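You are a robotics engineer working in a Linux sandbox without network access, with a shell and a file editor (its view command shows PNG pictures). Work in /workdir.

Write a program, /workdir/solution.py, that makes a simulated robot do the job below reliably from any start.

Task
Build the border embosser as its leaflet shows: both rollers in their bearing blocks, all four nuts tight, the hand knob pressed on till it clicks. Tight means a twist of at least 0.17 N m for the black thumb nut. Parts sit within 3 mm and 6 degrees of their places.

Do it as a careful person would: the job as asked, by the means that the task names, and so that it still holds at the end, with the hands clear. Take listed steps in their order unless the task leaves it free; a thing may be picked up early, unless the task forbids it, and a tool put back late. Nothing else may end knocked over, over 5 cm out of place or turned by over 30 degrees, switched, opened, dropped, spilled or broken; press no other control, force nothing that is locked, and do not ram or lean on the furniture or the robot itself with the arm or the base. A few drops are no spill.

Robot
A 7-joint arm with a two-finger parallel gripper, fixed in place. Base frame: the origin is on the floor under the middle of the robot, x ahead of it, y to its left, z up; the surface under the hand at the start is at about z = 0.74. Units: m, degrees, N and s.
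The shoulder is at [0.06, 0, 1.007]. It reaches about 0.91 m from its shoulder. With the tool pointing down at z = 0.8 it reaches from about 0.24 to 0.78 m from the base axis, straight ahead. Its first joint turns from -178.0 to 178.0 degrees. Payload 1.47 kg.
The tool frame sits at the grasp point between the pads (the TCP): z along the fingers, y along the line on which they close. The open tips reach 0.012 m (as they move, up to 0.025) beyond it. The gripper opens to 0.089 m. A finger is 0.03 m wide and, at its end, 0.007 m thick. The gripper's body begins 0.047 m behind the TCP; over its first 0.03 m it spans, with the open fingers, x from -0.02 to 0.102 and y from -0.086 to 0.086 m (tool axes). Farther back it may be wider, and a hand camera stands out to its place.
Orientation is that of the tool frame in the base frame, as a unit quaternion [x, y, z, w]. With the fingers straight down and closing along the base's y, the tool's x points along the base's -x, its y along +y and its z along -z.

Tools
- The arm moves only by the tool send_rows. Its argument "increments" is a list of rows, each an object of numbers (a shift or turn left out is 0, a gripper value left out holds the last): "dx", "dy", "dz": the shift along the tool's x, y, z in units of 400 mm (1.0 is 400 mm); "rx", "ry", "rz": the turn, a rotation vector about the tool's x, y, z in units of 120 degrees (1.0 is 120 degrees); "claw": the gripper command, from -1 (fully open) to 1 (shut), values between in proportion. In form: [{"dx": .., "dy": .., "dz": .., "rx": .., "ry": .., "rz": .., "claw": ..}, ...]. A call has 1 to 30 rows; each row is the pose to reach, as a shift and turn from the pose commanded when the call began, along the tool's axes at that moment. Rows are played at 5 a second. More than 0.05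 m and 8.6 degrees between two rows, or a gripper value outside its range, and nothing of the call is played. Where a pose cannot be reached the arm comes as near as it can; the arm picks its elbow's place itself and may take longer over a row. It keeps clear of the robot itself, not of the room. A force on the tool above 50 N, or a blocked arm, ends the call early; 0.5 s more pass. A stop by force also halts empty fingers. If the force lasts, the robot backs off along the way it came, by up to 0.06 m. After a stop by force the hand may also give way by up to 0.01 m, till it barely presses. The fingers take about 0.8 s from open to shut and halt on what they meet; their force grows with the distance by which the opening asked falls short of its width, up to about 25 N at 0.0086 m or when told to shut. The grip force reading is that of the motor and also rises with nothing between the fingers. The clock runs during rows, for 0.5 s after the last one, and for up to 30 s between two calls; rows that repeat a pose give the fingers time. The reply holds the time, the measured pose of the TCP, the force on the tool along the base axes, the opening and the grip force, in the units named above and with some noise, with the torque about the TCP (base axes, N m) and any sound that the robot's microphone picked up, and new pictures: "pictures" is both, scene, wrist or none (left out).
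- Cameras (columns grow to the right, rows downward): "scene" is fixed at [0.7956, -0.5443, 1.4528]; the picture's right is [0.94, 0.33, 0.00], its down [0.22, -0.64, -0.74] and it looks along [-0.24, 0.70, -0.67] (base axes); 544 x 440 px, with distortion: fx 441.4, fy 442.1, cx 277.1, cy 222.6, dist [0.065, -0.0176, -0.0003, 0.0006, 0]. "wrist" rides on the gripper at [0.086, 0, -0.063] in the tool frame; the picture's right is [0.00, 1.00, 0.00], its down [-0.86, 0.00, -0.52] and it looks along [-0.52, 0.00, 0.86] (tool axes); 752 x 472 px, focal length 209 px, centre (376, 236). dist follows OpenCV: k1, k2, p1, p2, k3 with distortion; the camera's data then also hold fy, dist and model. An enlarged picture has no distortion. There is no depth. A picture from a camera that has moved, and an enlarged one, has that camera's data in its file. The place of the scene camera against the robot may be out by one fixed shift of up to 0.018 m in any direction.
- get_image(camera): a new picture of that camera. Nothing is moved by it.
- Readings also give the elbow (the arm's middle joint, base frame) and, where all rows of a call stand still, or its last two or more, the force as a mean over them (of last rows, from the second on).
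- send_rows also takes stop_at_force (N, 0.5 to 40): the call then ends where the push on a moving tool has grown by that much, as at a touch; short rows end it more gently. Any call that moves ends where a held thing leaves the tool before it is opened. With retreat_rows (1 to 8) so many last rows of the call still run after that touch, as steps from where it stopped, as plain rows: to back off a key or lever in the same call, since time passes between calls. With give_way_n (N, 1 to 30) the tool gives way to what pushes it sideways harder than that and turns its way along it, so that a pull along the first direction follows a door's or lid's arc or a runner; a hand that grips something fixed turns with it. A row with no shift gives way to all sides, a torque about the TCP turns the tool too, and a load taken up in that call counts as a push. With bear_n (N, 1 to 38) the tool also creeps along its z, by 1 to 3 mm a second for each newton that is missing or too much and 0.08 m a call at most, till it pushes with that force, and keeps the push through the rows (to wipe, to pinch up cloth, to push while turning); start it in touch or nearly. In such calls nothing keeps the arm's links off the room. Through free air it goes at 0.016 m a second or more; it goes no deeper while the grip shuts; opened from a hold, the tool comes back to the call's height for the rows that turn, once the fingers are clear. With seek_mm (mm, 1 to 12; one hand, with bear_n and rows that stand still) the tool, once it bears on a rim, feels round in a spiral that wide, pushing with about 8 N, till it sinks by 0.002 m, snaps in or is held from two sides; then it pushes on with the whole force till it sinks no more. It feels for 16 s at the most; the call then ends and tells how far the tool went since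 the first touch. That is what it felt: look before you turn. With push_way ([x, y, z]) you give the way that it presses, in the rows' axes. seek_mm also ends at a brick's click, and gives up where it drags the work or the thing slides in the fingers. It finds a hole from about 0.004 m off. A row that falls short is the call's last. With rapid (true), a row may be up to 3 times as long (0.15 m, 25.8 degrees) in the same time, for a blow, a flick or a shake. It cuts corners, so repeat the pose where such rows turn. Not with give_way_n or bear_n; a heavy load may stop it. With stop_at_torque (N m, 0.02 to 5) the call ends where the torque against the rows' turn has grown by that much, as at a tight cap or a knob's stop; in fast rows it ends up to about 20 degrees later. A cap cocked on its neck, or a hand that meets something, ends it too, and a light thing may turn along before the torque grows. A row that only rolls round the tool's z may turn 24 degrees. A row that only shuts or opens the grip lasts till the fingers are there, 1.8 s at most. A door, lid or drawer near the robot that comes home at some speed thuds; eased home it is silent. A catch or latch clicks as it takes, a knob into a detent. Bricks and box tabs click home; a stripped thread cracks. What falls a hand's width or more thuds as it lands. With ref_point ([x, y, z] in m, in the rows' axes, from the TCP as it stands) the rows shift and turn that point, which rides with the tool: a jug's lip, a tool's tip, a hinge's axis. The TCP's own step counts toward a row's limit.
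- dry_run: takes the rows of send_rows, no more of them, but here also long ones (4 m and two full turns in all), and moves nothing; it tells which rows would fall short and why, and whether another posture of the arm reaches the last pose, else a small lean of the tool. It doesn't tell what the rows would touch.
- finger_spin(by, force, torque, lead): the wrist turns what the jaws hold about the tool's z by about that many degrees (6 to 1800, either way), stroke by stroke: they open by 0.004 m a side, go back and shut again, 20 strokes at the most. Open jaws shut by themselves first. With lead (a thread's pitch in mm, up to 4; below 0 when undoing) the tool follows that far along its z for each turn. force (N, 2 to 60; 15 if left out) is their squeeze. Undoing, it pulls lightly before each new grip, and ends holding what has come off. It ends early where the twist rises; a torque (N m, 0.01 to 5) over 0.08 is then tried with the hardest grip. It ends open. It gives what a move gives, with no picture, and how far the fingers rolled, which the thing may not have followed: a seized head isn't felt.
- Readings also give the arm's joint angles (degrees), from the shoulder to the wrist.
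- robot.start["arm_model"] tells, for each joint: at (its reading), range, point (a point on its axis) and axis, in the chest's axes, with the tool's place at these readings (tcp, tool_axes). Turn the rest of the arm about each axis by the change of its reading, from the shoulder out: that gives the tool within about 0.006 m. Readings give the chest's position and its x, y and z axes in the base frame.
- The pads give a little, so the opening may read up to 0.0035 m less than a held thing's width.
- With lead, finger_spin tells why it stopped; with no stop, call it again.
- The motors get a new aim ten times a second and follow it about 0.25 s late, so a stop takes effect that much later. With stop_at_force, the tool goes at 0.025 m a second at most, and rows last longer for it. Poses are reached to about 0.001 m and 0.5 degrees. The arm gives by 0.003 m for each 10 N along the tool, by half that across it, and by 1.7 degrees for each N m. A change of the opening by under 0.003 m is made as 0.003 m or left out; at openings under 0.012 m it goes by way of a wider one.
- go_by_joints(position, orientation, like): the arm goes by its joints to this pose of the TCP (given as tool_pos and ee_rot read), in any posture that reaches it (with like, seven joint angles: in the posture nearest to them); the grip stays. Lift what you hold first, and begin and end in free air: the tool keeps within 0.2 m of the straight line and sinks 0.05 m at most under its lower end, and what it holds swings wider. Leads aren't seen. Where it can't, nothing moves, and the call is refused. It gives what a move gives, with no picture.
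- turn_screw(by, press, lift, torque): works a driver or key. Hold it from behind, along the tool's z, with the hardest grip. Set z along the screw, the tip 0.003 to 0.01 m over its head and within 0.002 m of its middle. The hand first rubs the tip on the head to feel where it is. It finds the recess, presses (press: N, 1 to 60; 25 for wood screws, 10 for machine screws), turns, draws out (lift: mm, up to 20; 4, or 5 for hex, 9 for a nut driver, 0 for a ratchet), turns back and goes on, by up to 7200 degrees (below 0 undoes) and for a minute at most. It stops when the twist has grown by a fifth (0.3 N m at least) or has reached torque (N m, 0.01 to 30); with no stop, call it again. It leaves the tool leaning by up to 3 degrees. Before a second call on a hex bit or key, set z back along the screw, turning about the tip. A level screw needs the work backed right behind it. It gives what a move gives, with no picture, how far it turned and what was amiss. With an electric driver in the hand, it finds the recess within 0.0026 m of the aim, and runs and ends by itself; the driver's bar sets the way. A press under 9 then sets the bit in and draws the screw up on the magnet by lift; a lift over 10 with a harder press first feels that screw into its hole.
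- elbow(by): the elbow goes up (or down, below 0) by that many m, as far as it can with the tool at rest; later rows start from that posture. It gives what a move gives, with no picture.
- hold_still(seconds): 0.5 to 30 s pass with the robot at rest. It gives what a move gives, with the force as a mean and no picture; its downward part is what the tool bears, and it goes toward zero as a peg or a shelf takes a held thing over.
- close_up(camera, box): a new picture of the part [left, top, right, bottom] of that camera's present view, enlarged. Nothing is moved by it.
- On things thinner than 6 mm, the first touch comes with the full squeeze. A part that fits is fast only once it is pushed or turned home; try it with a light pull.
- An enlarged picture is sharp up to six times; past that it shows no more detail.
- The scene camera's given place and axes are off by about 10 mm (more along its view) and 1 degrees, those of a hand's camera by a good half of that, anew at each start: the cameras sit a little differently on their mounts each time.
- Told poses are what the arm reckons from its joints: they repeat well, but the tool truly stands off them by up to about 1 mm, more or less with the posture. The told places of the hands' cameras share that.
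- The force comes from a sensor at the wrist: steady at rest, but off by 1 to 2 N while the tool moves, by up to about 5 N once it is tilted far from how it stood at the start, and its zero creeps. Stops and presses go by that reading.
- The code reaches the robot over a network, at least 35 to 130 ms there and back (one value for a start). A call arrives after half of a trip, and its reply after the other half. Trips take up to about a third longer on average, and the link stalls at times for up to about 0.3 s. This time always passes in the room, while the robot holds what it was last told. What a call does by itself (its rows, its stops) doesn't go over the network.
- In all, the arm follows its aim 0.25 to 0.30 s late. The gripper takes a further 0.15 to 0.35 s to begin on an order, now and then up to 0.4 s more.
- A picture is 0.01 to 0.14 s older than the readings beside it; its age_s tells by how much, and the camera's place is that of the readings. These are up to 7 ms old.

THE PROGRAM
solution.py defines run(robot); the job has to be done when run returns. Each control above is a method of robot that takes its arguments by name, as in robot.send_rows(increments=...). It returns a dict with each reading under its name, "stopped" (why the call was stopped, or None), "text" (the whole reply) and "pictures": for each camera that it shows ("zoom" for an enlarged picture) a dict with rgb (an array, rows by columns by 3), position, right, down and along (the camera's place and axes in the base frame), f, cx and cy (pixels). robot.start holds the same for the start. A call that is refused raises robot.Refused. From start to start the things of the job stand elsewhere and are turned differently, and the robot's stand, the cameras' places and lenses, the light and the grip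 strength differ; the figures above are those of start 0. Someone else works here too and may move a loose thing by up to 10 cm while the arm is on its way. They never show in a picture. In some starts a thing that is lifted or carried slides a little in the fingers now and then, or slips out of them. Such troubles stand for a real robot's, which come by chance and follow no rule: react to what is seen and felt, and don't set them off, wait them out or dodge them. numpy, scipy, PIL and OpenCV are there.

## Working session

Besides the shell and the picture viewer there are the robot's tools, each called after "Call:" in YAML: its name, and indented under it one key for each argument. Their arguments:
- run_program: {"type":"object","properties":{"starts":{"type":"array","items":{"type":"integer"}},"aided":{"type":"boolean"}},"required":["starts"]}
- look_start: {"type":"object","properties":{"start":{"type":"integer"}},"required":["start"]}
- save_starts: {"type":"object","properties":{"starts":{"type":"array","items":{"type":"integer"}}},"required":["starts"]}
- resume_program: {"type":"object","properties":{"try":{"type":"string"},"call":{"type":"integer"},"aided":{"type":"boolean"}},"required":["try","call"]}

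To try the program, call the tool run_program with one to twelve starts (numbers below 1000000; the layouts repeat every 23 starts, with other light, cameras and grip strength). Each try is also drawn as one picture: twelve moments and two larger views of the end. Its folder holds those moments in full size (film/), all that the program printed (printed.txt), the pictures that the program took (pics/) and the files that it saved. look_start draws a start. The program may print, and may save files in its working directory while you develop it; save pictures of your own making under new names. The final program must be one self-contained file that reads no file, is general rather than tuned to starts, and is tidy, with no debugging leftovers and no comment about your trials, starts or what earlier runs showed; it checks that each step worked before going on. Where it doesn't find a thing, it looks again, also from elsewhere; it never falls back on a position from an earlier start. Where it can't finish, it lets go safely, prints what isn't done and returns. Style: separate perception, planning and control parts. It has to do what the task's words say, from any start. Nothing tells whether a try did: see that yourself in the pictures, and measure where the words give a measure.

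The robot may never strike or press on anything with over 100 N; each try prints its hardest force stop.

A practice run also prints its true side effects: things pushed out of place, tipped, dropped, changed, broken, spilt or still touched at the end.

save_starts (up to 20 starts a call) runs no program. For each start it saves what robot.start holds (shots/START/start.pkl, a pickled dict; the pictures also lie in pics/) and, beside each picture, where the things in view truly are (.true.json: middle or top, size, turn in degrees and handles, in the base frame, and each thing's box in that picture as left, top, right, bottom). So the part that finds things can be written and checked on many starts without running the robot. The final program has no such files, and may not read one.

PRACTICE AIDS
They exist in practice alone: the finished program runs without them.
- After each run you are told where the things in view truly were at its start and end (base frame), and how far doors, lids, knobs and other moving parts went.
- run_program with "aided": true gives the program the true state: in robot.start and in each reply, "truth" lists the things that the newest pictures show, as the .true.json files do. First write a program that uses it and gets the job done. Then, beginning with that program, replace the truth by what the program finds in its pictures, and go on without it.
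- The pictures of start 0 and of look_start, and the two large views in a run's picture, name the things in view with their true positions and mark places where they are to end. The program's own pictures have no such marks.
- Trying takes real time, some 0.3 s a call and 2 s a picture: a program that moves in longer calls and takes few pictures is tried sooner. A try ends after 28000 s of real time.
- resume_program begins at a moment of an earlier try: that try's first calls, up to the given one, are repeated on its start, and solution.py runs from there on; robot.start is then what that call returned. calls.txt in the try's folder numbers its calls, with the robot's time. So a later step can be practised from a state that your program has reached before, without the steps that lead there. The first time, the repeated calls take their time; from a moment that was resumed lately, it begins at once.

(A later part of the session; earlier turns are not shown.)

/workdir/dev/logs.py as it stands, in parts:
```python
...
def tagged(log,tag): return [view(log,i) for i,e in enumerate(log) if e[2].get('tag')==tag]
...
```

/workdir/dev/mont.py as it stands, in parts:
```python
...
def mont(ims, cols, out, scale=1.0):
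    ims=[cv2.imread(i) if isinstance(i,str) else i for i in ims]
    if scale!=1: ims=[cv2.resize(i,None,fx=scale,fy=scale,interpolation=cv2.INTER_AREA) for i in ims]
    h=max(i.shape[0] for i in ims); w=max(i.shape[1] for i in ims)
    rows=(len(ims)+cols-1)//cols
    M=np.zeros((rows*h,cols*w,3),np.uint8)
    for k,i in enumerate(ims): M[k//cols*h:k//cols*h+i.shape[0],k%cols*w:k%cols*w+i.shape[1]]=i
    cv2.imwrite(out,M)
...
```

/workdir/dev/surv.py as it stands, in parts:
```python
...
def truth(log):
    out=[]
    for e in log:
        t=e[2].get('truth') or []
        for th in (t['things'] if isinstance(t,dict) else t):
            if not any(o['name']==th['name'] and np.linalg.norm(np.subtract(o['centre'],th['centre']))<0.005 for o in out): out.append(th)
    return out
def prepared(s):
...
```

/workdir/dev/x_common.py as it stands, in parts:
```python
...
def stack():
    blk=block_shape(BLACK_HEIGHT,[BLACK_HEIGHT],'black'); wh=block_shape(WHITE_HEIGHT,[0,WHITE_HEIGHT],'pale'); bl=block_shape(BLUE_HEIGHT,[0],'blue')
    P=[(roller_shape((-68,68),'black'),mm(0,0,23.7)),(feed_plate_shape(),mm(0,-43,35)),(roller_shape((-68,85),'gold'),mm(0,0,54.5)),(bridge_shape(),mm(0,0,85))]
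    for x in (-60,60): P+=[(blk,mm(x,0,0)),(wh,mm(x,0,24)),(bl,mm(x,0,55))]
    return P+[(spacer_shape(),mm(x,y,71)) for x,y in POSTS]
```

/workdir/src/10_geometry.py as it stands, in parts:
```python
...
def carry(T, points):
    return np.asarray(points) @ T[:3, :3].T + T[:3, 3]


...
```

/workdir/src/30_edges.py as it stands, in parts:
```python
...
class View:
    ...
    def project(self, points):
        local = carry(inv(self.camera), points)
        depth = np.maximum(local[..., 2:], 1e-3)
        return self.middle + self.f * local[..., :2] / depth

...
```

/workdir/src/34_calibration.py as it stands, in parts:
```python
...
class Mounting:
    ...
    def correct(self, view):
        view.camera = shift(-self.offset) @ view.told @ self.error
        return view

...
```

```bash
cd /workdir; cat src/30_edges.py src/32_search.py src/34_calibration.py
```

```text
# ======================================================================================
# Perception, part 1: fitting a known shape to the edges in pictures
# ======================================================================================
class View:
    """A picture with its pinhole camera. told is the camera's pose as the robot reports it."""

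    def __init__(self, picture, tool=None, screens=()):
        axes = np.array([picture['right'], picture['down'], picture['along']], float).T
        self.camera = self.told = pose(Rotation.from_matrix(axes).as_matrix(), picture['position'])
        self.rgb, self.f = np.ascontiguousarray(picture['rgb']), picture['f']
        self.middle = np.array([picture['cx'], picture['cy']], float) - 0.5
        self.size = np.array(self.rgb.shape[1::-1])
        self.tool, self.screens = tool, screens
        self.white = np.ones(3, np.float32)

    def tones(self):
        return cv2.GaussianBlur(np.log(self.rgb.astype(np.float32) + 24), (0, 0), 0.7)

    @property
    def eye(self):
        return self.camera[:3, 3]

    def project(self, points):
        local = carry(inv(self.camera), points)
        depth = np.maximum(local[..., 2:], 1e-3)
        return self.middle + self.f * local[..., :2] / depth

    def rays(self, pixels):
        flat = (np.asarray(pixels, float) - self.middle) / self.f
        return np.concatenate([flat, np.ones_like(flat[..., :1])], -1) @ self.camera[:3, :3].T

    def on_level(self, pixels, height):
        """Where the rays through the pixels meet the horizontal plane at that height."""
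        rays = self.rays(pixels)
        return self.eye + rays * ((height - self.eye[2]) / np.minimum(rays[..., 2:], -1e-3))

    def inside(self, pixels, margin=3):
        return ((pixels >= margin) & (pixels <= self.size - 1 - margin)).all(-1)

    def pixel_size(self, point):
        return max(carry(inv(self.camera), point)[2], 0.02) / self.f

    def unscreened(self, points, others=()):
        """Which points neither the hand nor the other bodies (shape, pose) hide."""
        free = np.ones(len(points), bool)
        for shape, T in [*self.screens, *others]:
            back = inv(T)
            free &= ~shape.hides(carry(back, self.eye), carry(back, points), 0.8 * MM)
        return free


def sample(image, pixels):
    flat = pixels.reshape(len(pixels), -1, 2).astype(np.float32)
    values = cv2.remap(image, flat[..., 0], flat[..., 1], cv2.INTER_LINEAR, borderMode=cv2.BORDER_REPLICATE)
    return values.reshape(pixels.shape[:-1] + image.shape[2:])


class EdgeMatches:
    """The visible edge points of a shape in one view, each with the picture's edges found across it."""
    STEP, KEPT, FAINT, INDEPENDENT = 0.5, 4, 0.022, 30

    def __init__(self, view, shape, T, reach, others=()):
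        self.view = view
        points, tangents = shape.contour(carry(inv(T), view.eye))
        world = carry(T, points)
        pixels = view.project(world)
        along = view.project(carry(T, points + 0.1 * MM * tangents)) - pixels
        keep = view.inside(pixels) & view.unscreened(world, others)
        keep &= np.linalg.norm(along, axis=1) * view.pixel_size(carry(T, shape.centre)) > 0.02 * MM
        self.share = keep.mean() if len(keep) else 0.0
        self.keep, self.points, self.pixels, along = keep, points[keep], pixels[keep], unit(along[keep])
        self.normals = np.c_[-along[:, 1], along[:, 0]]
        self.offsets = self.strengths = np.zeros((0, self.KEPT))
        if keep.any():
            self._search(along, reach)

    def _search(self, along, reach):
        steps = np.arange(-np.ceil(reach) - 2, np.ceil(reach) + 2.01, self.STEP)
        line = self.pixels[:, None] + steps[:, None] * self.normals[:, None]
        profile = sum(sample(self.view.tones, line + k * along[:, None]) for k in (-2, -1, 0, 1, 2)) / 5
        slope = np.linalg.norm(profile[:, 2:] - profile[:, :-2], axis=2) / (2 * self.STEP * np.sqrt(3))
        before, at, after = slope[:, :-2], slope[:, 1:-1], slope[:, 2:]
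        peaks = np.where((at >= before) & (at > after), at, 0)
        fine = steps[2:-2] + 0.5 * self.STEP * (before - after) / np.minimum(before - 2 * at + after, -1e-9)
        best = np.argsort(-peaks, axis=1)[:, :self.KEPT]
        peaks = np.take_along_axis(peaks, best, 1)
        self.offsets = np.where(peaks > 0, np.take_along_axis(fine, best, 1), 1e3)
        rank = np.sqrt(peaks / (peaks[:, :1] + 1e-9))
        self.strengths = rank * peaks ** 2 / (peaks ** 2 + self.FAINT ** 2)

    def _likelihoods(self, T, sigma):
        moved = ((self.view.project(carry(T, self.points)) - self.pixels) * self.normals).sum(1)
        misses = self.offsets - moved[:, None]
        return misses, self.strengths * np.exp(-0.5 * (misses / sigma) ** 2)

    def support(self, T, sigma):
        return self._likelihoods(T, sigma)[1].max(1)

    def linearise(self, T, sigma):
        """Residuals in pixels, their weights, and their slopes for a step of the shape and of the camera.

        Neighbouring points err alike, so all of them together count as no more than INDEPENDENT.
        """
        misses, likely = self._likelihoods(T, sigma)
        total = likely.sum(1)
        residuals = (misses * likely).sum(1) / (total + 1e-9)
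        to_camera = inv(self.view.camera) @ T
        local = carry(to_camera, self.points)
        pull = np.c_[self.normals, -(self.normals * local[:, :2]).sum(1) / local[:, 2]] * self.view.f / local[:, 2:]
        own = pull @ to_camera[:3, :3]
        weights = total / (total + 0.15) / sigma ** 2 * self.INDEPENDENT / max(len(total), self.INDEPENDENT)
        return residuals, weights, np.c_[own, np.cross(self.points, own)], -np.c_[pull, np.cross(local, pull)]


@dataclass
class Fit:
    pose: np.ndarray
    support: float      # the share of the visible edges that the pictures bear out
    share: float        # the share of the edges that are in view
    spread: np.ndarray  # covariance of the pose, in the shape's own axes


def fit_shape(views, shape, guess, reach, others=(), slack=(30 * MM, 30.0), anchor=None):
    """Moves the shape from the guess, by up to about reach, till its edges lie on those of the views.

    slack tells how far (shift, degrees; one value or three each) the pose may be from anchor (default: the guess).
    """
    T, anchor = guess.copy(), guess if anchor is None else anchor
    firm = np.diag(1 / np.r_[np.broadcast_to(slack[0], 3), np.radians(np.broadcast_to(slack[1], 3))] ** 2)
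    stages = max(2, int(np.ceil(np.log2(reach / (0.3 * MM)))) + 1)
    for stage in range(stages):
        blur = shape.rough if stage == stages - 1 else max(shape.rough, 0.5 * reach * 0.5 ** stage)
        sigmas = [max(0.9, blur / v.pixel_size(carry(T, shape.centre))) for v in views]
        matches = [EdgeMatches(v, shape, T, 2.5 * s + 1, others) for v, s in zip(views, sigmas)]
        for _ in range(5):
            normal, right = firm.copy(), -firm @ untwist(inv(anchor) @ T)
            for match, sigma in zip(matches, sigmas):
                residuals, weights, slopes, _ = match.linearise(T, sigma)
                weighted = slopes.T * weights
                normal += weighted @ slopes
                right += weighted @ residuals
            T = T @ twist(np.linalg.solve(normal, right))
    support = np.concatenate([m.support(T, max(1.0, 2 * shape.rough / m.view.pixel_size(carry(T, shape.centre))))
                              for m in matches])
    return Fit(T, support.mean() if len(support) > 12 else 0.0, max(m.share for m in matches), np.linalg.inv(normal))
# ======================================================================================
# Perception, part 2: finding parts by their paint and outline
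# ======================================================================================
PAINTS = {  # hue from, hue to, least saturation, most saturation
    'red': (-25, 20, 0.4, 1), 'gold': (26, 62, 0.4, 1), 'wood': (18, 48, 0.25, 0.7), 'teal': (145, 200, 0.2, 1),
    'blue': (200, 250, 0.3, 1), 'purple': (250, 305, 0.25, 1),
    'black': (-180, 180, 0, 0.4), 'white': (-180, 180, 0, 0.35), 'silver': (-180, 180, 0, 0.25)}


def white_point(view):
    """The colour of the light, taken from the bright parts of a wide picture."""
    pixels = view.rgb.reshape(-1, 3).astype(np.float32)
    pixels = pixels[pixels.max(1) < 250]
    white = np.median(pixels[pixels.sum(1) >= np.percentile(pixels.sum(1), 75)], axis=0)
    return white / white.mean()


def paint_mask(view, paint):
    hue, saturation, _ = cv2.split(cv2.cvtColor(cv2.blur(view.rgb, (3, 3)) / view.white, cv2.COLOR_RGB2HSV))
    first, last, least, most = PAINTS[paint]
    return ((hue - first) % 360 <= last - first) & (saturation >= least) & (saturation <= most)


class EdgeChart:
    """For every pixel of a view and each of eight directions, how near an edge of that direction runs."""
    DIRECTIONS = 8

    def __init__(self, view, pixel_size, tolerance):
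        self.view, self.scale = view, min(1.0, 2.5 * pixel_size / tolerance)
        tones = cv2.resize(view.tones, None, fx=self.scale, fy=self.scale, interpolation=cv2.INTER_AREA)
        gx, gy = (cv2.Scharr(tones, cv2.CV_32F, k, 1 - k) / 32 for k in (1, 0))
        xx, xy, yy = (gx * gx).mean(2), (gx * gy).mean(2), (gy * gy).mean(2)
        power, across = np.hypot(xx - yy, 2 * xy), 0.5 * np.arctan2(2 * xy, xx - yy)
        strength = power / (power + 0.05 ** 2)
        width = 2 * int(round(0.6 * tolerance * self.scale / pixel_size)) + 1
        disc = cv2.getStructuringElement(cv2.MORPH_ELLIPSE, (width, width))
        layers = [strength * np.sin(across - k * np.pi / self.DIRECTIONS) ** 16 for k in range(self.DIRECTIONS)]
        near = np.array([cv2.GaussianBlur(cv2.dilate(layer, disc), (0, 0), 0.8) for layer in layers])
        self.layers = near - 0.5 * np.roll(near, self.DIRECTIONS // 2, axis=0)
        self.layers[:, [0, -1], :] = self.layers[:, :, [0, -1]] = 0.1

    def scores(self, places, points, tangents):
        """The mean nearness of edges to the points (with their tangents) when they are shifted to each place."""
        view, (_, rows, columns) = self.view, self.layers.shape
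        anchor = points + places.mean(0)
        along = view.project(anchor + MM * tangents) - view.project(anchor)
        layer = np.round(np.arctan2(along[:, 1], along[:, 0]) * self.DIRECTIONS / np.pi).astype(int) % self.DIRECTIONS
        a, b = carry(inv(view.camera), places).astype(np.float32), (points @ view.camera[:3, :3]).astype(np.float32)
        zoom = np.float32(view.f * self.scale) / np.maximum(a[:, 2:] + b[:, 2], 0.01)
        u, v = (np.clip((a[:, k:k + 1] + b[:, k]) * zoom + np.float32((view.middle[k] + 0.5) * self.scale), 0, size - 1)
                .astype(np.int32) for k, size in enumerate((columns, rows)))
        return self.layers.ravel()[(layer * rows + v) * columns + u].mean(1)


@functools.lru_cache(maxsize=None)
def rest_poses(kind, rest, tolerance):
    """The different ways to turn a part that has its rest-th direction up, standing at the origin."""
    up = kind.rests[rest]
    if kind.axis is not None and abs(kind.axis @ up) > 0.99:
        return [kind.resting(up, 0, np.zeros(3))]
    alike = kind.apart(kind.resting(up, 0, np.zeros(3)), kind.resting(up, 180, np.zeros(3)))[1] < 1
    step = min(20.0, np.degrees(1.5 * tolerance / kind.shape.radius))
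    return [kind.resting(up, yaw, np.zeros(3)) for yaw in np.arange(0, 180 if alike else 360, step)]


@functools.lru_cache(maxsize=None)
def sketch(shape, direction):
    """A sparse contour of the shape as it shows from a direction, given as three whole numbers."""
    points, tangents = shape.contour(shape.centre + 0.35 * unit(np.array(direction) + 0.01))
    chosen = np.linspace(0, len(points) - 1, min(len(points), 80)).astype(int)
    return points[chosen], tangents[chosen]


def propose(view, kind, rests, level, allowed, count, tolerance=2.5 * MM):
    """The best (score, pose) pairs for a part lying at that level, in places (n x 3) that allowed lets through."""
    corners = view.on_level(lattice((0, 0), view.size - 1, 1e4), level)
    low, high = (np.clip(bound[:2], view.eye[:2] - 0.7, view.eye[:2] + 0.7) for bound in (corners.min(0), corners.max(0)))
    places = np.c_[(flat := lattice(low, high, tolerance)), np.full(len(flat), level)]
    middles = places + Z * min(kind.shape.high - kind.shape.low) / 2
    keep = view.inside(view.project(middles)) & allowed(places)
    places, middles = places[keep], middles[keep]
    if not len(places):
        return []
    pixel_size = view.pixel_size(middles.mean(0))
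    painted = cv2.blur(paint_mask(view, kind.paint).astype(np.float32), (int(10 * MM / pixel_size) | 1,) * 2)
    chart = EdgeChart(view, pixel_size, tolerance)
    window = (int(1.2 * kind.shape.radius * chart.scale / pixel_size) | 1,) * 2
    busy = cv2.blur((chart.layers.max(0) > 0.45).astype(np.float32), window)
    u, v = view.project(middles).astype(int).T
    keep = (painted[v, u] > 0.3) & (busy[(v * chart.scale).astype(int), (u * chart.scale).astype(int)] > 0.05)
    places = places[keep][view.unscreened(middles[keep])]
    cells = np.unique(np.floor(places[:, :2] / 0.1), axis=0, return_inverse=True)[1].ravel()
    found = []
    for cell in np.unique(cells):
        here = places[cells == cell]
        for T in (T for rest in rests for T in rest_poses(kind, rest, tolerance)):
            towards_eye = T[:3, :3].T @ unit(view.eye - here.mean(0))
            points, tangents = sketch(kind.shape, tuple(np.round(5 * towards_eye).astype(int)))
            points, tangents = carry(T, points), tangents @ T[:3, :3].T
            likely = here[np.argsort(-chart.scores(here, points[::4], tangents[::4]))[:60]]
            scores = chart.scores(likely, points, tangents)
            for _ in range(2):
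                best = scores.argmax()
                found.append((scores[best], shift(likely[best]) @ T))
                scores = np.where(np.linalg.norm(likely - likely[best], axis=1) < 12 * MM, -1, scores)
    distinct = []
    for score, T in sorted(found, key=lambda pair: -pair[0])[:60 * count]:
        if len(distinct) < count and all(np.any(np.greater(kind.apart(T, other), (12 * MM, 30))) for _, other in distinct):
            distinct.append((score, T))
    return distinct
# ======================================================================================
# Perception, part 3: how the camera sits on the hand, and where the leaflet stands
# ======================================================================================
@dataclass
class Mounting:
    told: np.ndarray                                               # the reported camera in the tool frame
    error: np.ndarray = field(default_factory=lambda: np.eye(4))   # the true camera in the reported one's frame
    offset: np.ndarray = field(default_factory=lambda: np.zeros(3))  # of camera reports against tool readings

    def camera_at(self, tool):
        return tool @ self.told @ self.error

    def correct(self, view):
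        view.camera = shift(-self.offset) @ view.told @ self.error
        return view

    def calibrate(self, views, shape, poses):
        """Finds the mounting from views of one shape, taken with the hand turned in several ways.

        poses tell where the shape seems to be in each view. Returns its fit to all of them.
        """
        design = np.vstack([np.c_[v.tool[:3, :3], np.eye(3, 2)] for v in views])
        solution = np.linalg.lstsq(design, np.concatenate([v.told[:3, 3] - v.tool[:3, 3] for v in views]))[0]
        self.told = pose(mean_rotation([inv(v.tool) @ v.told for v in views]), solution[:3])
        self.offset = np.r_[solution[3:], 0]
        design = np.vstack([np.c_[-v.camera[:3, :3], np.eye(3)] for v in views] + [0.05 * np.eye(3, 6)])
        solution = np.linalg.lstsq(design, np.concatenate([T[:3, 3] for T in poses] + [np.zeros(3)]))[0]
        self.error, T = self.error @ shift(solution[:3]), pose(mean_rotation(poses), solution[3:])
        firm = np.diag(1 / np.array([0.01] * 3 + [0.015] * 3 + [0.1] * 6) ** 2)
        for blur in np.repeat([2.0, 1.0, 0.5, 0.25, 0.1], 3) * MM:
            normal, right = firm.copy(), -firm @ np.r_[untwist(self.error), np.zeros(6)]
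            for view in views:
                sigma = max(0.9, blur / self.correct(view).pixel_size(T[:3, 3]))
                residuals, weights, of_shape, of_camera = EdgeMatches(view, shape, T, 2.5 * sigma + 1).linearise(T, sigma)
                slopes = np.c_[of_camera, of_shape]
                weighted = slopes.T * weights
                normal, right = normal + weighted @ slopes, right + weighted @ residuals
            step = np.linalg.solve(normal, right)
            self.error, T = self.error @ twist(step[:6]), T @ twist(step[6:])
        return fit_shape([self.correct(v) for v in views], shape, T, 0.6 * MM)


def triangulate_features(first, second):
    """Points in space for the printed detail that both views show."""
    sift = cv2.SIFT_create(contrastThreshold=0.015)
    (keys_a, codes_a), (keys_b, codes_b) = (sift.detectAndCompute(v.rgb, None) for v in (first, second))
    if min(len(keys_a), len(keys_b)) < 10:
        return np.zeros((0, 3))
    pairs = [m for m, n in cv2.BFMatcher().knnMatch(codes_a, codes_b, k=2) if m.distance < 0.8 * n.distance]
    a = unit(first.rays(np.reshape([keys_a[m.queryIdx].pt for m in pairs], (-1, 2))))
    b = unit(second.rays(np.reshape([keys_b[m.trainIdx].pt for m in pairs], (-1, 2))))
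    normal, baseline = np.cross(a, b), second.eye - first.eye
    depth = (np.cross(baseline, b) * normal).sum(1) / ((normal ** 2).sum(1) + 1e-12)
    meet = (np.abs(unit(normal) @ baseline) < 4 * MM) & (depth > 0.15) & (depth < 1.0)
    return (first.eye + a * depth[:, None])[meet]


def find_board(points, table):
    """The upright, printed board among the points, as (shape, pose), or None."""
    points = points[points[:, 2] > table + 0.025]
    if len(points) < 25:
        return None
    trios = points[np.random.default_rng(0).integers(len(points), size=(400, 3))]
    normals = unit(np.cross(trios[:, 1] - trios[:, 0], trios[:, 2] - trios[:, 0]))
    near = np.abs(np.einsum('tpk,tk->tp', points - trios[:, :1], normals)) < 5 * MM
    upright = (np.abs(normals[:, 2]) < 0.9) & (np.linalg.norm(normals, axis=1) > 0.5)
    points = points[near[(near.sum(1) * upright).argmax()]]
    if len(points) < 20:
        return None
    normal = np.linalg.svd(points - points.mean(0), full_matrices=False)[2][2]
    normal = normal * np.sign(normal[2])
    along = unit(np.cross(Z, normal))
    T = pose(np.array([along, np.cross(normal, along), normal]).T, points.mean(0))
    low, high = np.percentile(carry(inv(T), points), [1, 99], axis=0) / MM
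    foot, border = (table - T[2, 3]) / T[2, 1] / MM, 35
    return Shape([Box((low[0] - border, high[0] + border), (foot, high[1] + border), (-3, 2))], spacing=50), T
```

```bash
cd /workdir; cat src/50_kinematics.py src/55_planning.py src/70_arm.py; cat dev/g1.py dev/core.py dev/logs.py dev/surv.py dev/rec.py dev/build.py dev/mont.py
```

```text
# ======================================================================================
# Planning, part 1: what the arm can reach
# ======================================================================================
TOOL_DOWN = pose(np.diag([-1.0, 1.0, -1.0]))


def tool_pose(position, facing, approach=-Z):
    """The tool pointing along approach, with its camera looking towards the heading facing."""
    return shift(position) @ swing(-Z, approach) @ turn(Z, facing) @ TOOL_DOWN


def facing_of(T):
    return heading(-(swing(T[:3, 2], -Z) @ T)[:3, 0])


def straight(start, end, most_shift, most_turn):
    """Evenly spaced poses after start, up to end."""
    distance, angle = gap(start, end)
    count = int(max(1, np.ceil(distance / most_shift), np.ceil(angle / most_turn)))
    return [start @ twist(untwist(inv(start) @ end) * k / count) for k in range(1, count + 1)]


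def viewpoint(mount, eye, facing, lean):
    """The tool pose that has the camera at eye. lean tips the fingers towards the camera's side."""
    T = turn(Z, facing) @ turn(Y, lean) @ TOOL_DOWN
    return shift(eye - (T @ mount)[:3, 3]) @ T


class Kinematics:
    ROLL_LIMIT = 160.0

    def __init__(self, start):
        model, chest = start['arm_model'], np.array(start['chest position'])
        self.home, self.limits = np.array(model['at']), np.array(model['range'])
        self.points, self.axes = np.array(model['point']) + chest, unit(np.array(model['axis']))
        self.tool = pose(Rotation.from_matrix(np.array(model['tool_axes']).T).as_matrix(), model['tcp'] + chest)
        self.shoulder, elbow, wrist = self.points[[1, 3, 5]]
        self.span = np.linalg.norm(elbow - self.shoulder) + np.linalg.norm(wrist - elbow)
        in_tool = carry(inv(self.tool), wrist)
        self.wrist_back, self.wrist_aside = -in_tool[2], np.hypot(*in_tool[:2])

    def bearing(self, T):
        return heading(T[:3, 3] - self.shoulder)

    def roll(self, T):
        """About the angle of the last joint for this pose, with the elbow up."""
        return wrap(self.bearing(T) - facing_of(T) - 180)

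    def spare_reach(self, T):
        """How much farther the arm could stretch at this pose."""
        to_shoulder = carry(inv(T), self.shoulder)
        return self.span - np.hypot(np.hypot(*to_shoulder[:2]) - self.wrist_aside, to_shoulder[2] + self.wrist_back)

    def forward(self, joints):
        """The tool's pose, and the Jacobian of its shift and turn in the base frame."""
        turns = Rotation.from_rotvec(self.axes * (joints - self.home)[:, None], degrees=True).as_matrix()
        T, points, axes = np.eye(4), [], []
        for R, point, axis in zip(turns, self.points, self.axes):
            points.append(carry(T, point))
            axes.append(T[:3, :3] @ axis)
            T = T @ pose(R, point - R @ point)
        T = T @ self.tool
        return T, np.c_[np.cross(axes, T[:3, 3] - np.array(points)), axes].T

    def solve(self, T):
        """Joint angles for the pose with the elbow up, or None."""
        joints = np.array([self.bearing(T), 20, 0, 100, 0, 70, self.roll(T)])
        ease = np.array([1, 1, 0.3, 1, 1, 1, 1])
        for _ in range(40):
            now, jacobian = self.forward(joints)
            miss = np.r_[T[:3, 3] - now[:3, 3], Rotation.from_matrix(T[:3, :3] @ now[:3, :3].T).as_rotvec()]
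            if np.abs(miss).max() < 2e-4:
                return joints
            step = np.degrees(ease * (jacobian.T @ np.linalg.solve((jacobian * ease) @ jacobian.T + 1e-5 * np.eye(6), miss)))
            joints = joints + step * min(1, 20 / np.abs(step).max())
        return None

    def reaches(self, T):
        if self.spare_reach(T) < 8 * MM or abs(self.roll(T)) > self.ROLL_LIMIT:
            return False
        joints = self.solve(T)
        return (joints is not None and (joints > self.limits[:, 0] + 10).all()
                and (joints < self.limits[:, 1] - 10).all() and joints[5] > 8)

    def crossing(self, start, end, most_shift, most_turn):
        """Poses from start to end, eased at both, that roll the wrist through its middle and not past its stops."""
        def between(k):
            position = start[:3, 3] * (1 - k) + end[:3, 3] * k
            roll = self.roll(start) * (1 - k) + self.roll(end) * k
            return tool_pose(position, self.bearing(shift(position)) - roll - 180, start[:3, 2] * (1 - k) + end[:3, 2] * k)

        for count in itertools.count(1):
            k = np.arange(count + 1) / count
            path = [between(s) for s in 0.5 * k + 0.5 * k * k * (3 - 2 * k)]
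            steps = np.array([gap(a, b) for a, b in zip(path, path[1:])])
            if steps[:, 0].max() < most_shift and steps[:, 1].max() < most_turn:
                return path[1:]
# ======================================================================================
# Planning, part 2: keeping clear
# ======================================================================================
def hand_body(opening, shut=None):
    """The hand as a list of (solid, pose in the tool frame); with shut, all that it sweeps on closing that far."""
    fingers = finger_solids(opening) + ([] if shut is None else finger_solids(shut)[::4])
    return [(solid, np.eye(4)) for solid in fingers + PALM_SOLIDS + CAMERA_SOLIDS]


def bounding_box(shape):
    return Box(*np.c_[shape.low, shape.high] / MM)


@dataclass
class Obstacles:
    """Points on all that the hand has to miss, over a level floor."""
    points: np.ndarray
    floor: float
    FAR = 0.6

    def shortfall(self, body, T, margin, way=-Z):
        """How far before T the body, coming along way, would get within margin of something (0 or less: never)."""
        aside = self.points - T[:3, 3]
        near = self.points[np.linalg.norm(aside - np.outer(aside @ way, way), axis=1) < 0.3]
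        short = -self.FAR
        for solid, placing in body:
            P = T @ placing
            corners = carry(P, solid.corners())
            short = max(short, self.floor + margin - corners[:, 2].min()) if way[2] < 0 else short
            across = np.abs(way) < 0.5
            low, high = corners.min(0) - 2 * margin, corners.max(0) + 2 * margin
            points = near[((near > low) & (near < high))[:, across].all(1)]
            if len(points):
                enter, leave = solid.span(carry(inv(P), points), -P[:3, :3].T @ way, margin)
                short = max(short, -enter[enter < leave].min(initial=self.FAR))
        return short


def plan_route(kinematics, obstacles, body, start, end):
    """Poses from start to end, a row apart: up, over all that is in the way, and down."""
    across = [start] + kinematics.crossing(start, end, 0.04, 7.5)
    heights = np.array([T[2, 3] + obstacles.shortfall(body, T, 0.022) for T in across])
    heights[[0, -1]] = np.maximum(heights[[0, -1]], [start[2, 3], end[2, 3]])
    heights = np.maximum(heights, np.maximum(np.r_[heights[1:], 0], np.r_[0, heights[:-1]]))
    rows_apart = np.abs(np.subtract.outer(*[np.arange(len(across))] * 2))
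    heights = (heights - 0.022 * rows_apart).max(1)
    across = [shift(0, 0, height - T[2, 3]) @ T for height, T in zip(heights, across)]
    rise = straight(start, across[0], 0.025, 7.5) if across[0][2, 3] > start[2, 3] + MM else []
    return rise + across[1:] + straight(across[-1], end, 0.025, 7.5) + [end]
# ======================================================================================
# Control, part 1: the arm and its camera
# ======================================================================================
class Arm:
    """Moves the tool through poses in the base frame and keeps the latest readings."""
    ROW_TURN, MOST_ROWS = 8.0, 30
    DEAD_BAND = np.r_[[0.5 * MM] * 3, [np.radians(0.3)] * 3]

    def __init__(self, robot):
        self.robot = robot
        self.read(robot.start)

    def read(self, reply, aim=None):
        """Takes in a reply. Rows count from the commanded pose, so that is kept, and drawn towards the readings."""
        self.reply, self.stopped = reply, reply.get('stopped')
        self.pose = pose(Rotation.from_quat(reply['ee_rot']).as_matrix(), reply['tool_pos'])
        self.force = np.array(reply.get('mean force', reply['ft_force']))
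        self.opening, self.heard = reply['grip_width'], str(reply.get('heard', ''))
        if aim is None or self.stopped:
            self.aim = self.pose
        else:
            miss = untwist(inv(aim) @ self.pose)
            self.aim = aim @ twist(np.sign(miss) * np.maximum(0.3 * np.abs(miss), np.abs(miss) - self.DEAD_BAND))

    def play(self, path, opening=None, **options):
        """Plays the poses as rows, in as many calls as it takes. False if a call was stopped."""
        claw = {} if opening is None else {'claw': float(np.clip(1 - 2 * opening / FULL_OPENING, -1, 1))}
        origin, units = self.aim, np.r_[[0.4] * 3, [np.radians(120)] * 3]
        for first in range(0, len(path), self.MOST_ROWS):
            chunk = path[first:first + self.MOST_ROWS]
            rows = [dict(zip(('dx', 'dy', 'dz', 'rx', 'ry', 'rz'), map(float, untwist(inv(origin) @ T) / units)), **claw)
                    for T in chunk]
            origin = chunk[-1]
            self.read(self.robot.send_rows(increments=rows, **options), origin)
            if self.stopped:
                return False
        return True

    def glide(self, target, step=0.015, opening=None, **options):
        return self.play(straight(self.aim, target, step, self.ROW_TURN) + [target], opening, **options)

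    def settle(self, target, within=0.45 * MM):
        """Goes to a target close by as exactly as the arm can."""
        for _ in range(3):
            self.glide(target)
            distance, angle = gap(self.pose, target)
            if distance < within and angle < 0.4:
                return

    def probe(self, target, force, step=3 * MM):
        """Goes gently towards the target. False if it met something on the way."""
        return self.glide(target, step, stop_at_force=force)

    def set_fingers(self, opening):
        self.play([self.aim] * 3, opening)

    def go_by_joints(self, target, joints):
        quaternion = Rotation.from_matrix(target[:3, :3]).as_quat()
        self.read(self.robot.go_by_joints(position=target[:3, 3].tolist(), orientation=quaternion.tolist(),
                                          like=joints.tolist()))


class Eyes:
    """The wrist camera, with what is known of how it sits on the hand."""

    def __init__(self, arm):
        self.arm = arm
        self.first = View(arm.robot.start['pictures']['wrist'])
        self.mounting = Mounting(inv(arm.pose) @ self.first.told)
        self.white = white_point(self.first)

    def _view(self, reply):
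        hand = Shape(finger_solids(self.arm.opening) + PALM_SOLIDS[:1], spacing=50)
        view = View(next(iter(reply['pictures'].values())), self.arm.pose, [(hand, self.arm.pose)])
        view.white = self.white
        return self.mounting.correct(view)

    def wide(self):
        return self._view(self.arm.robot.get_image(camera='wrist'))

    def close(self, points, margin=8):
        """An enlarged picture that holds the points."""
        self.first.camera = self.mounting.camera_at(self.arm.pose)
        pixels, size = self.first.project(points), self.first.size
        middle, half = (pixels.min(0) + pixels.max(0)) / 2, np.ptp(pixels, axis=0) / 2 + margin
        half = size / 2 * np.clip((2 * half / size).max(), 1 / 6, 1)
        middle = np.clip(middle, half, size - half)
        box = np.round(np.r_[middle - half, middle + half]).astype(int)
        return self._view(self.arm.robot.close_up(camera='wrist', box=box.tolist()))
def run(robot):
    r=Recorder(robot); a=Arm(r); K=Kinematics(robot.start); eyes=Eyes(a)
    try:
        v=eyes.first; v.tool=a.pose; v.white=eyes.white; v.screens=[(Shape(finger_solids(a.opening)+PALM_SOLIDS[:1],spacing=50),a.pose)]
        B=propose(v,BASE,[0],0.746,lambda p:np.hypot(p[:,0],p[:,1])<0.9,4,4*MM)[0][1]
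        a.glide(shift(0,0,max(0,1.1-a.pose[2,3]))@a.pose,0.03)
        br=K.bearing(B); out=np.array([np.cos(np.radians(br)),np.sin(np.radians(br)),0]); side=np.cross(Z,out)
        M=eyes.mounting.told
        obs=Obstacles(carry(B,BASE.shape.skin),0.746)
        def go(T):
            assert K.reaches(T),(K.spare_reach(T),K.roll(T),K.solve(T))
            ok=a.play(plan_route(K,obs,hand_body(a.opening),a.aim,T))
            if abs(a.reply['joint angles'][2])>35: print('elbow',a.reply['elbow'],a.reply['joint angles']); a.read(r.elbow(by=0.3),a.aim); print('   ->',a.reply['elbow'],a.stopped)
            print('go',ok,np.round(gap(a.pose,T),4),a.reply['joint angles'],a.reply['time_s'])
        def mark(tag): r.log[-1][2]['tag']=tag
        views=[]
        for k,s in enumerate((0.06,-0.06)):
            T=viewpoint(M,B[:3,3]-0.06*out+s*side+0.46*Z,br+180,45)
            if k==0: a.go_by_joints(T,K.solve(T)); print('joints',gap(a.pose,T),a.reply['joint angles'],a.reply['time_s'])
            else: go(T)
            views.append(eyes.wide()); mark('leaf')
        board=find_board(triangulate_features(*views),0.74); print('board',board and (inv(B)@board[1],board[0].low,board[0].high))
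        if board: obs=Obstacles(np.vstack([obs.points,carry(board[1],board[0].skin)]),0.746)
        for x in (-0.36,-0.12,0.12,0.36):
            go(viewpoint(M,carry(B,[x,-0.14,0.36]),heading(-B[:3,1]),31))
            eyes.close(carry(B,[[x,-0.25,0],[x,0.22,0]]),0); mark('tile')
            for y in(-0.12,0.1): eyes.close(carry(B,[[x,y-0.14,0],[x,y+0.14,0]]),0); mark('half')
        cal=[]
        for roll,slant in((-105,31),(-35,12),(35,31),(105,12)):
            f=br+180+roll; sight=carry(turn(Z,f)@turn(Y,-slant+4),-Z)
            go(viewpoint(M,carry(B,[0,-0.01,0.04])-0.25*sight,f,31-slant))
            cal.append(eyes.close(carry(B,BASE.shape.corners),14)); mark('cal')
        P=[fit_shape([v],BASE.shape,propose(v,BASE,[0],0.746,lambda p:np.linalg.norm(p-B[:3,3],axis=1)<0.05,1)[0][1],5*MM,slack=(0.015,1.5)).pose for v in cal]
        f=eyes.mounting.calibrate(cal,BASE.shape,P); print(f.pose,f.support,untwist(eyes.mounting.error),eyes.mounting.offset,eyes.mounting.told[:3,3])
    finally: r.save()
import glob as _g, os as _o
for _f in sorted(_g.glob('/workdir/src/*.py')):
    exec(compile(open(_f).read(), _f, 'exec'), globals())
np.set_printoptions(precision=4,suppress=True,linewidth=200)
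def draw(view, bodies, img=None, scale=1, colour=(0,255,0)):
    img = view.rgb[:,:,::-1].copy() if img is None else img
    if scale!=1: img=cv2.resize(img,None,fx=scale,fy=scale,interpolation=cv2.INTER_CUBIC)
    for shape,T in bodies:
        p,_=shape.contour(carry(inv(T),view.eye)); w=carry(T,p)
        w=w[carry(inv(view.camera),w)[:,2]>0.01]
        for u in view.project(w):
            u=(u+0.5)*scale-0.5
            if np.abs(u).max()<5000: cv2.circle(img,(int(round(u[0]*16)),int(round(u[1]*16))),12,colour,-1,cv2.LINE_AA,4)
    return img
import pickle, cv2, numpy as np
from core import *
def load(run):
    return pickle.load(open(f'/workdir/runs/{run}/log.pkl','rb'))
def pic(log,i,cam=None):
    ps=log[i][2]['pictures']; p=ps[cam] if cam else next(iter(ps.values()))
    return {**p,'rgb':cv2.imdecode(p['rgb'],1)}
def reading(log,i):
    while 'tool_pos' not in log[i][2]: i-=1
    return log[i][2]
def tool_at(log,i):
    r=reading(log,i); return pose(Rotation.from_quat(r['ee_rot']).as_matrix(),r['tool_pos'])
def view(log,i,white=None):
    r=reading(log,i); T=tool_at(log,i)
    v=View(pic(log,i,'wrist' if i==0 else None),T,[(Shape(finger_solids(r['grip_width'])+PALM_SOLIDS[:1],spacing=50),T)])
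    v.white=white if white is not None else white_point(View(pic(log,0,'wrist')))
    return v
def tagged(log,tag): return [view(log,i) for i,e in enumerate(log) if e[2].get('tag')==tag]
def show(T): e=untwist(T); return '%s mm %s deg'%((e[:3]*1000).round(2),np.degrees(e[3:]).round(2))
from logs import *
RUNS={s:('010' if s in(0,2) else '011')+f'_start{s}' for s in range(12)}
NAMES={'black bearing block':BLACK_BLOCK,'white bearing block':WHITE_BLOCK,'blue bearing block':BLUE_BLOCK,'black rubber roller':RUBBER_ROLLER,'gold pattern roller':GOLD_ROLLER,'silver feed plate':FEED_PLATE,'cream bridge':BRIDGE,'red spacer':SPACER,'black thumb nut':NUT,'purple hand knob':KNOB}
def truth(log):
    out=[]
    for e in log:
        t=e[2].get('truth') or []
        for th in (t['things'] if isinstance(t,dict) else t):
            if not any(o['name']==th['name'] and np.linalg.norm(np.subtract(o['centre'],th['centre']))<0.005 for o in out): out.append(th)
    return out
def prepared(s):
    import os
    log=load(RUNS[s]); v0=view(log,0); f=f'/tmp/cal{s}.pkl'
    if not os.path.exists(f):
        B=propose(v0,BASE,[0],0.746,lambda p:np.hypot(p[:,0],p[:,1])<0.9,4,4*MM)[0][1]
        cal=tagged(log,'cal')
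        F=[fit_shape([v],BASE.shape,propose(v,BASE,[0],0.746,lambda p:np.linalg.norm(p-B[:3,3],axis=1)<0.05,1)[0][1],5*MM,slack=(0.015,1.5)) for v in cal]
        m=Mounting(inv(v0.tool)@v0.told); B=m.calibrate(cal,BASE.shape,[f.pose for f in F]).pose
        pickle.dump((m.told,m.error,m.offset,B),open(f,'wb'))
    a,b,c,B=pickle.load(open(f,'rb')); m=Mounting(a,b,c)
    return log,m,B
import pickle as _pk, time as _time
np.set_printoptions(precision=4,suppress=True,linewidth=200)
class Recorder:
    """Development wrapper: logs every call and reply."""
    def __init__(s, robot):
        s._r=robot; s.start=robot.start; s.Refused=robot.Refused; s.log=[('start',{},s._pack(robot.start))]; s.n=0
    def _pack(s,o):
        o=dict(o); o['pictures']={c:{**p,'rgb':cv2.imencode('.png',p['rgb'],[cv2.IMWRITE_PNG_COMPRESSION,1])[1]} for c,p in (o.get('pictures') or {}).items()}
        return o
    def __getattr__(s,name):
        def call(**kw):
            o=getattr(s._r,name)(**kw); s.n+=1; s.log.append((name,kw,s._pack(o))); return o
        return call
    def save(s): _pk.dump(s.log,open('log.pkl','wb'))
"""build.py [script]: solution.py = src/*.py (+ recorder and a development script)"""
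import sys, glob
parts=[open(f).read().rstrip('\n')+'\n' for f in sorted(glob.glob('/workdir/src/*.py'))]
if len(sys.argv)>1: parts+=[open('/workdir/dev/rec.py').read()]+[open(f).read() for f in sys.argv[1:]]
open('/workdir/solution.py','w').write('\n\n'.join(parts))
compile(open('/workdir/solution.py').read(),'solution.py','exec')
import sys, cv2, numpy as np
def mont(ims, cols, out, scale=1.0):
    ims=[cv2.imread(i) if isinstance(i,str) else i for i in ims]
    if scale!=1: ims=[cv2.resize(i,None,fx=scale,fy=scale,interpolation=cv2.INTER_AREA) for i in ims]
    h=max(i.shape[0] for i in ims); w=max(i.shape[1] for i in ims)
    rows=(len(ims)+cols-1)//cols
    M=np.zeros((rows*h,cols*w,3),np.uint8)
    for k,i in enumerate(ims): M[k//cols*h:k//cols*h+i.shape[0],k%cols*w:k%cols*w+i.shape[1]]=i
    cv2.imwrite(out,M)
if __name__=='__main__':
    mont(sys.argv[3:],int(sys.argv[1]),'/workdir/view/m.png',float(sys.argv[2]))
```

View /workdir/start0/pics/000_scene.png

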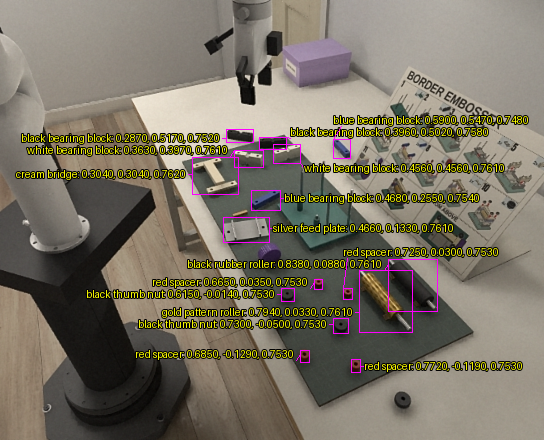

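```bash
cd /workdir/dev; cat > /tmp/t1.py <<'E'
from surv import *
from mont import mont
log,m,B=prepared(0)
t=[m.correct(v) for v in tagged(log,'tile')]
mont([v.rgb[:,:,::-1] for v in t],2,'/workdir/view/m.png',1)
for th in truth(log): print(th)
print(B)
E
python3 /tmp/t1.py 2>&1 | cut -c1-260 || true; cp /tmp/t1.py t1.py; python3 t1.py | cut -c1-260; rm t1.py
```

```text
Traceback (most recent call last):
  File "/tmp/t1.py", line 1, in <module>
    from surv import *
ModuleNotFoundError: No module named 'surv'
{'name': 'black bearing block', 'centre': [0.287, 0.517, 0.752], 'size': [0.016, 0.078, 0.024], 'yaw': -88.0, 'tilt': 0, 'foot_top_z': [0.74, 0.764]}
{'name': 'black bearing block', 'centre': [0.396, 0.502, 0.758], 'size': [0.016, 0.078, 0.024], 'yaw': -65.0, 'tilt': 0, 'foot_top_z': [0.746, 0.77]}
{'name': 'white bearing block', 'centre': [0.456, 0.456, 0.761], 'size': [0.016, 0.078, 0.031], 'yaw': -45.0, 'tilt': 0, 'foot_top_z': [0.746, 0.777]}
{'name': 'white bearing block', 'centre': [0.363, 0.397, 0.761], 'size': [0.016, 0.078, 0.031], 'yaw': 92.0, 'tilt': 0, 'foot_top_z': [0.746, 0.777]}
{'name': 'blue bearing block', 'centre': [0.59, 0.547, 0.748], 'size': [0.016, 0.078, 0.016], 'yaw': 41.0, 'tilt': 0, 'foot_top_z': [0.74, 0.756]}
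{'name': 'blue bearing block', 'centre': [0.468, 0.255, 0.754], 'size': [0.016, 0.078, 0.016], 'yaw': 149.0, 'tilt': 0, 'foot_top_z': [0.746, 0.762]}
{'name': 'black rubber roller', 'centre': [0.838, 0.088, 0.761], 'size': [0.029, 0.029, 0.138], 'yaw': -135.0, 'tilt': 90, 'foot_top_z': [0.746, 0.775]}
{'name': 'gold pattern roller', 'centre': [0.794, 0.033, 0.761], 'size': [0.029, 0.029, 0.155], 'yaw': -136.0, 'tilt': 90, 'foot_top_z': [0.746, 0.775]}
{'name': 'silver feed plate', 'centre': [0.466, 0.133, 0.761], 'size': [0.098, 0.05, 0.014], 'yaw': 33.0, 'tilt': 13, 'foot_top_z': [0.746, 0.776]}
{'name': 'cream bridge', 'centre': [0.304, 0.304, 0.762], 'size': [0.138, 0.078, 0.016], 'yaw': -45.0, 'tilt': 0, 'foot_top_z': [0.754, 0.77]}
{'name': 'red spacer', 'centre': [0.665, 0.035, 0.753], 'size': [0.016, 0.016, 0.014], 'yaw': -45.0, 'tilt': 0, 'foot_top_z': [0.746, 0.76]}
{'name': 'red spacer', 'centre': [0.725, 0.03, 0.753], 'size': [0.016, 0.016, 0.014], 'yaw': -160.0, 'tilt': 0, 'foot_top_z': [0.746, 0.76]}
{'name': 'red spacer', 'centre': [0.685, -0.129, 0.753], 'size': [0.016, 0.016, 0.014], 'yaw': -168.0, 'tilt': 0, 'foot_top_z': [0.746, 0.76]}
{'name': 'red spacer', 'centre': [0.772, -0.119, 0.753], 'size': [0.016, 0.016, 0.014], 'yaw': 102.0, 'tilt': 0, 'foot_top_z': [0.746, 0.76]}
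{'name': 'black thumb nut', 'centre': [0.615, -0.014, 0.753], 'size': [0.025, 0.025, 0.015], 'yaw': -45.0, 'tilt': 0, 'foot_top_z': [0.746, 0.761]}
{'name': 'black thumb nut', 'centre': [0.73, -0.05, 0.753], 'size': [0.025, 0.025, 0.015], 'yaw': -16.0, 'tilt': 0, 'foot_top_z': [0.746, 0.761]}
[[ 0.7093  0.7049 -0.0001  0.6207]
 [-0.7049  0.7093  0.0004  0.2387]
 [ 0.0004 -0.0002  1.      0.7608]
 [ 0.      0.      0.      1.    ]]
```

View /workdir/view/m.png

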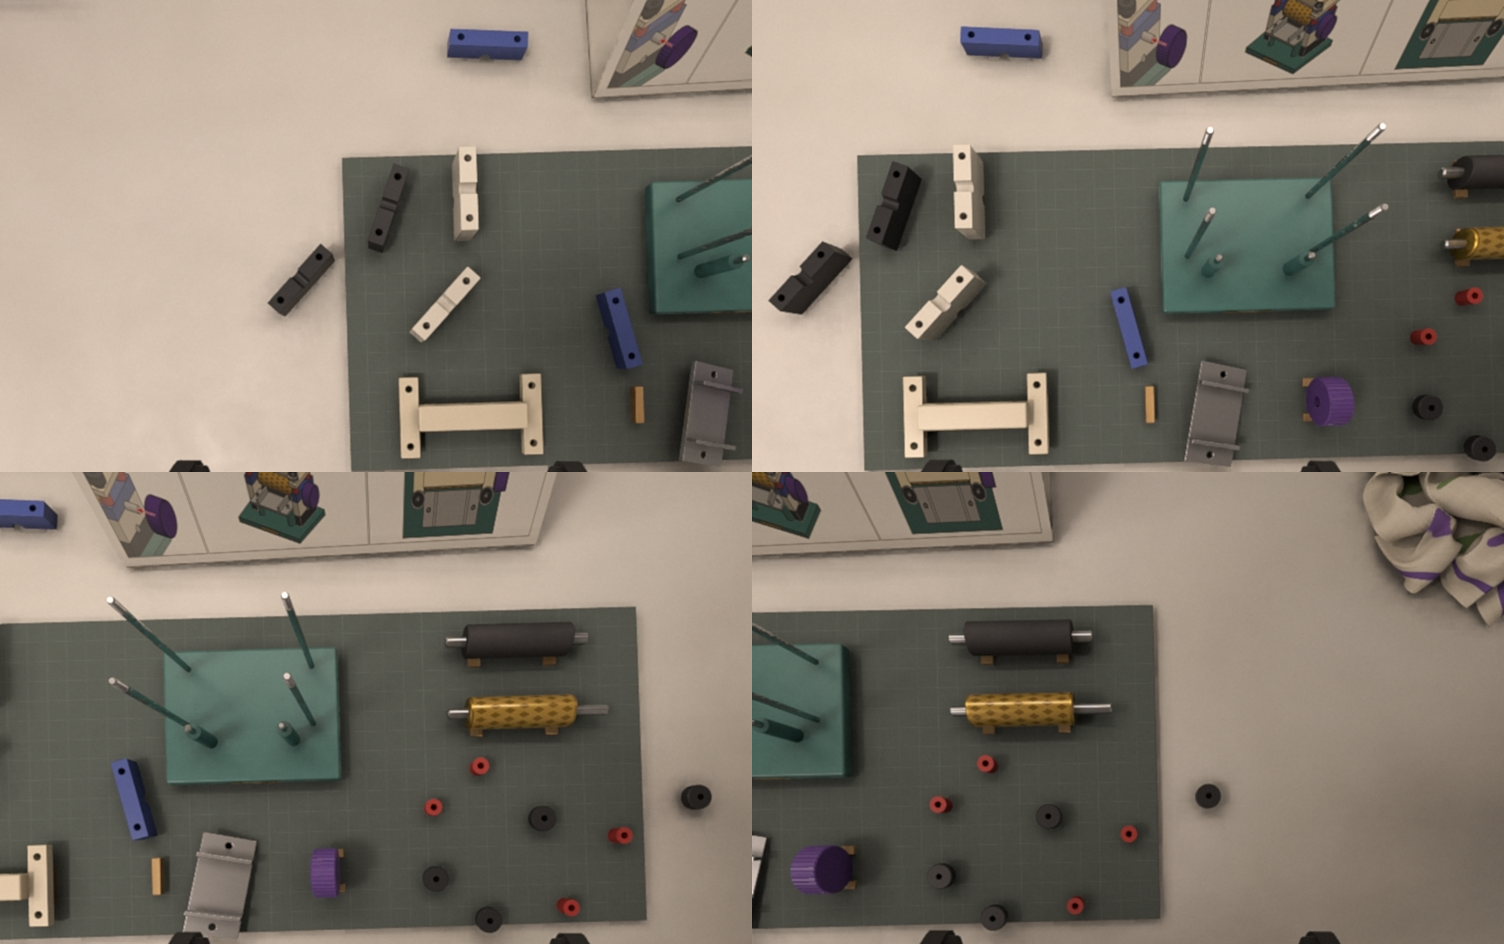

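```bash
cd /workdir/dev; cat > t1.py <<'E'
from surv import *
from mont import mont
ims=[]
for s in range(1,12):
    log,m,B=prepared(s)
    t=[m.correct(v) for v in tagged(log,'tile')]
    # mosaic on the mat's level
    xs,ys=np.meshgrid(np.arange(-0.55,0.55,0.0015),np.arange(0.28,-0.32,-0.0015))
    P=carry(B,np.stack([xs,ys,0*xs-0.005],-1))
    out=np.zeros(xs.shape+(3,),np.uint8)
    for k,v in enumerate(t):
        px=v.project(P).astype(np.float32); im=cv2.remap(v.rgb[:,:,::-1],px[...,0],px[...,1],cv2.INTER_LINEAR)
        x0=(-0.36,-0.12,0.12,0.36)[k]; sel=(xs>x0-0.12)|(k==0)
        out[sel]=im[sel]
    cv2.putText(out,str(s),(5,25),0,0.8,(0,255,0),2); ims.append(out)
mont(ims[:6],2,'/workdir/view/m.png',1); mont(ims[6:],2,'/workdir/view/m2.png',1)
E
python3 t1.py
```

```text
(no output)
```

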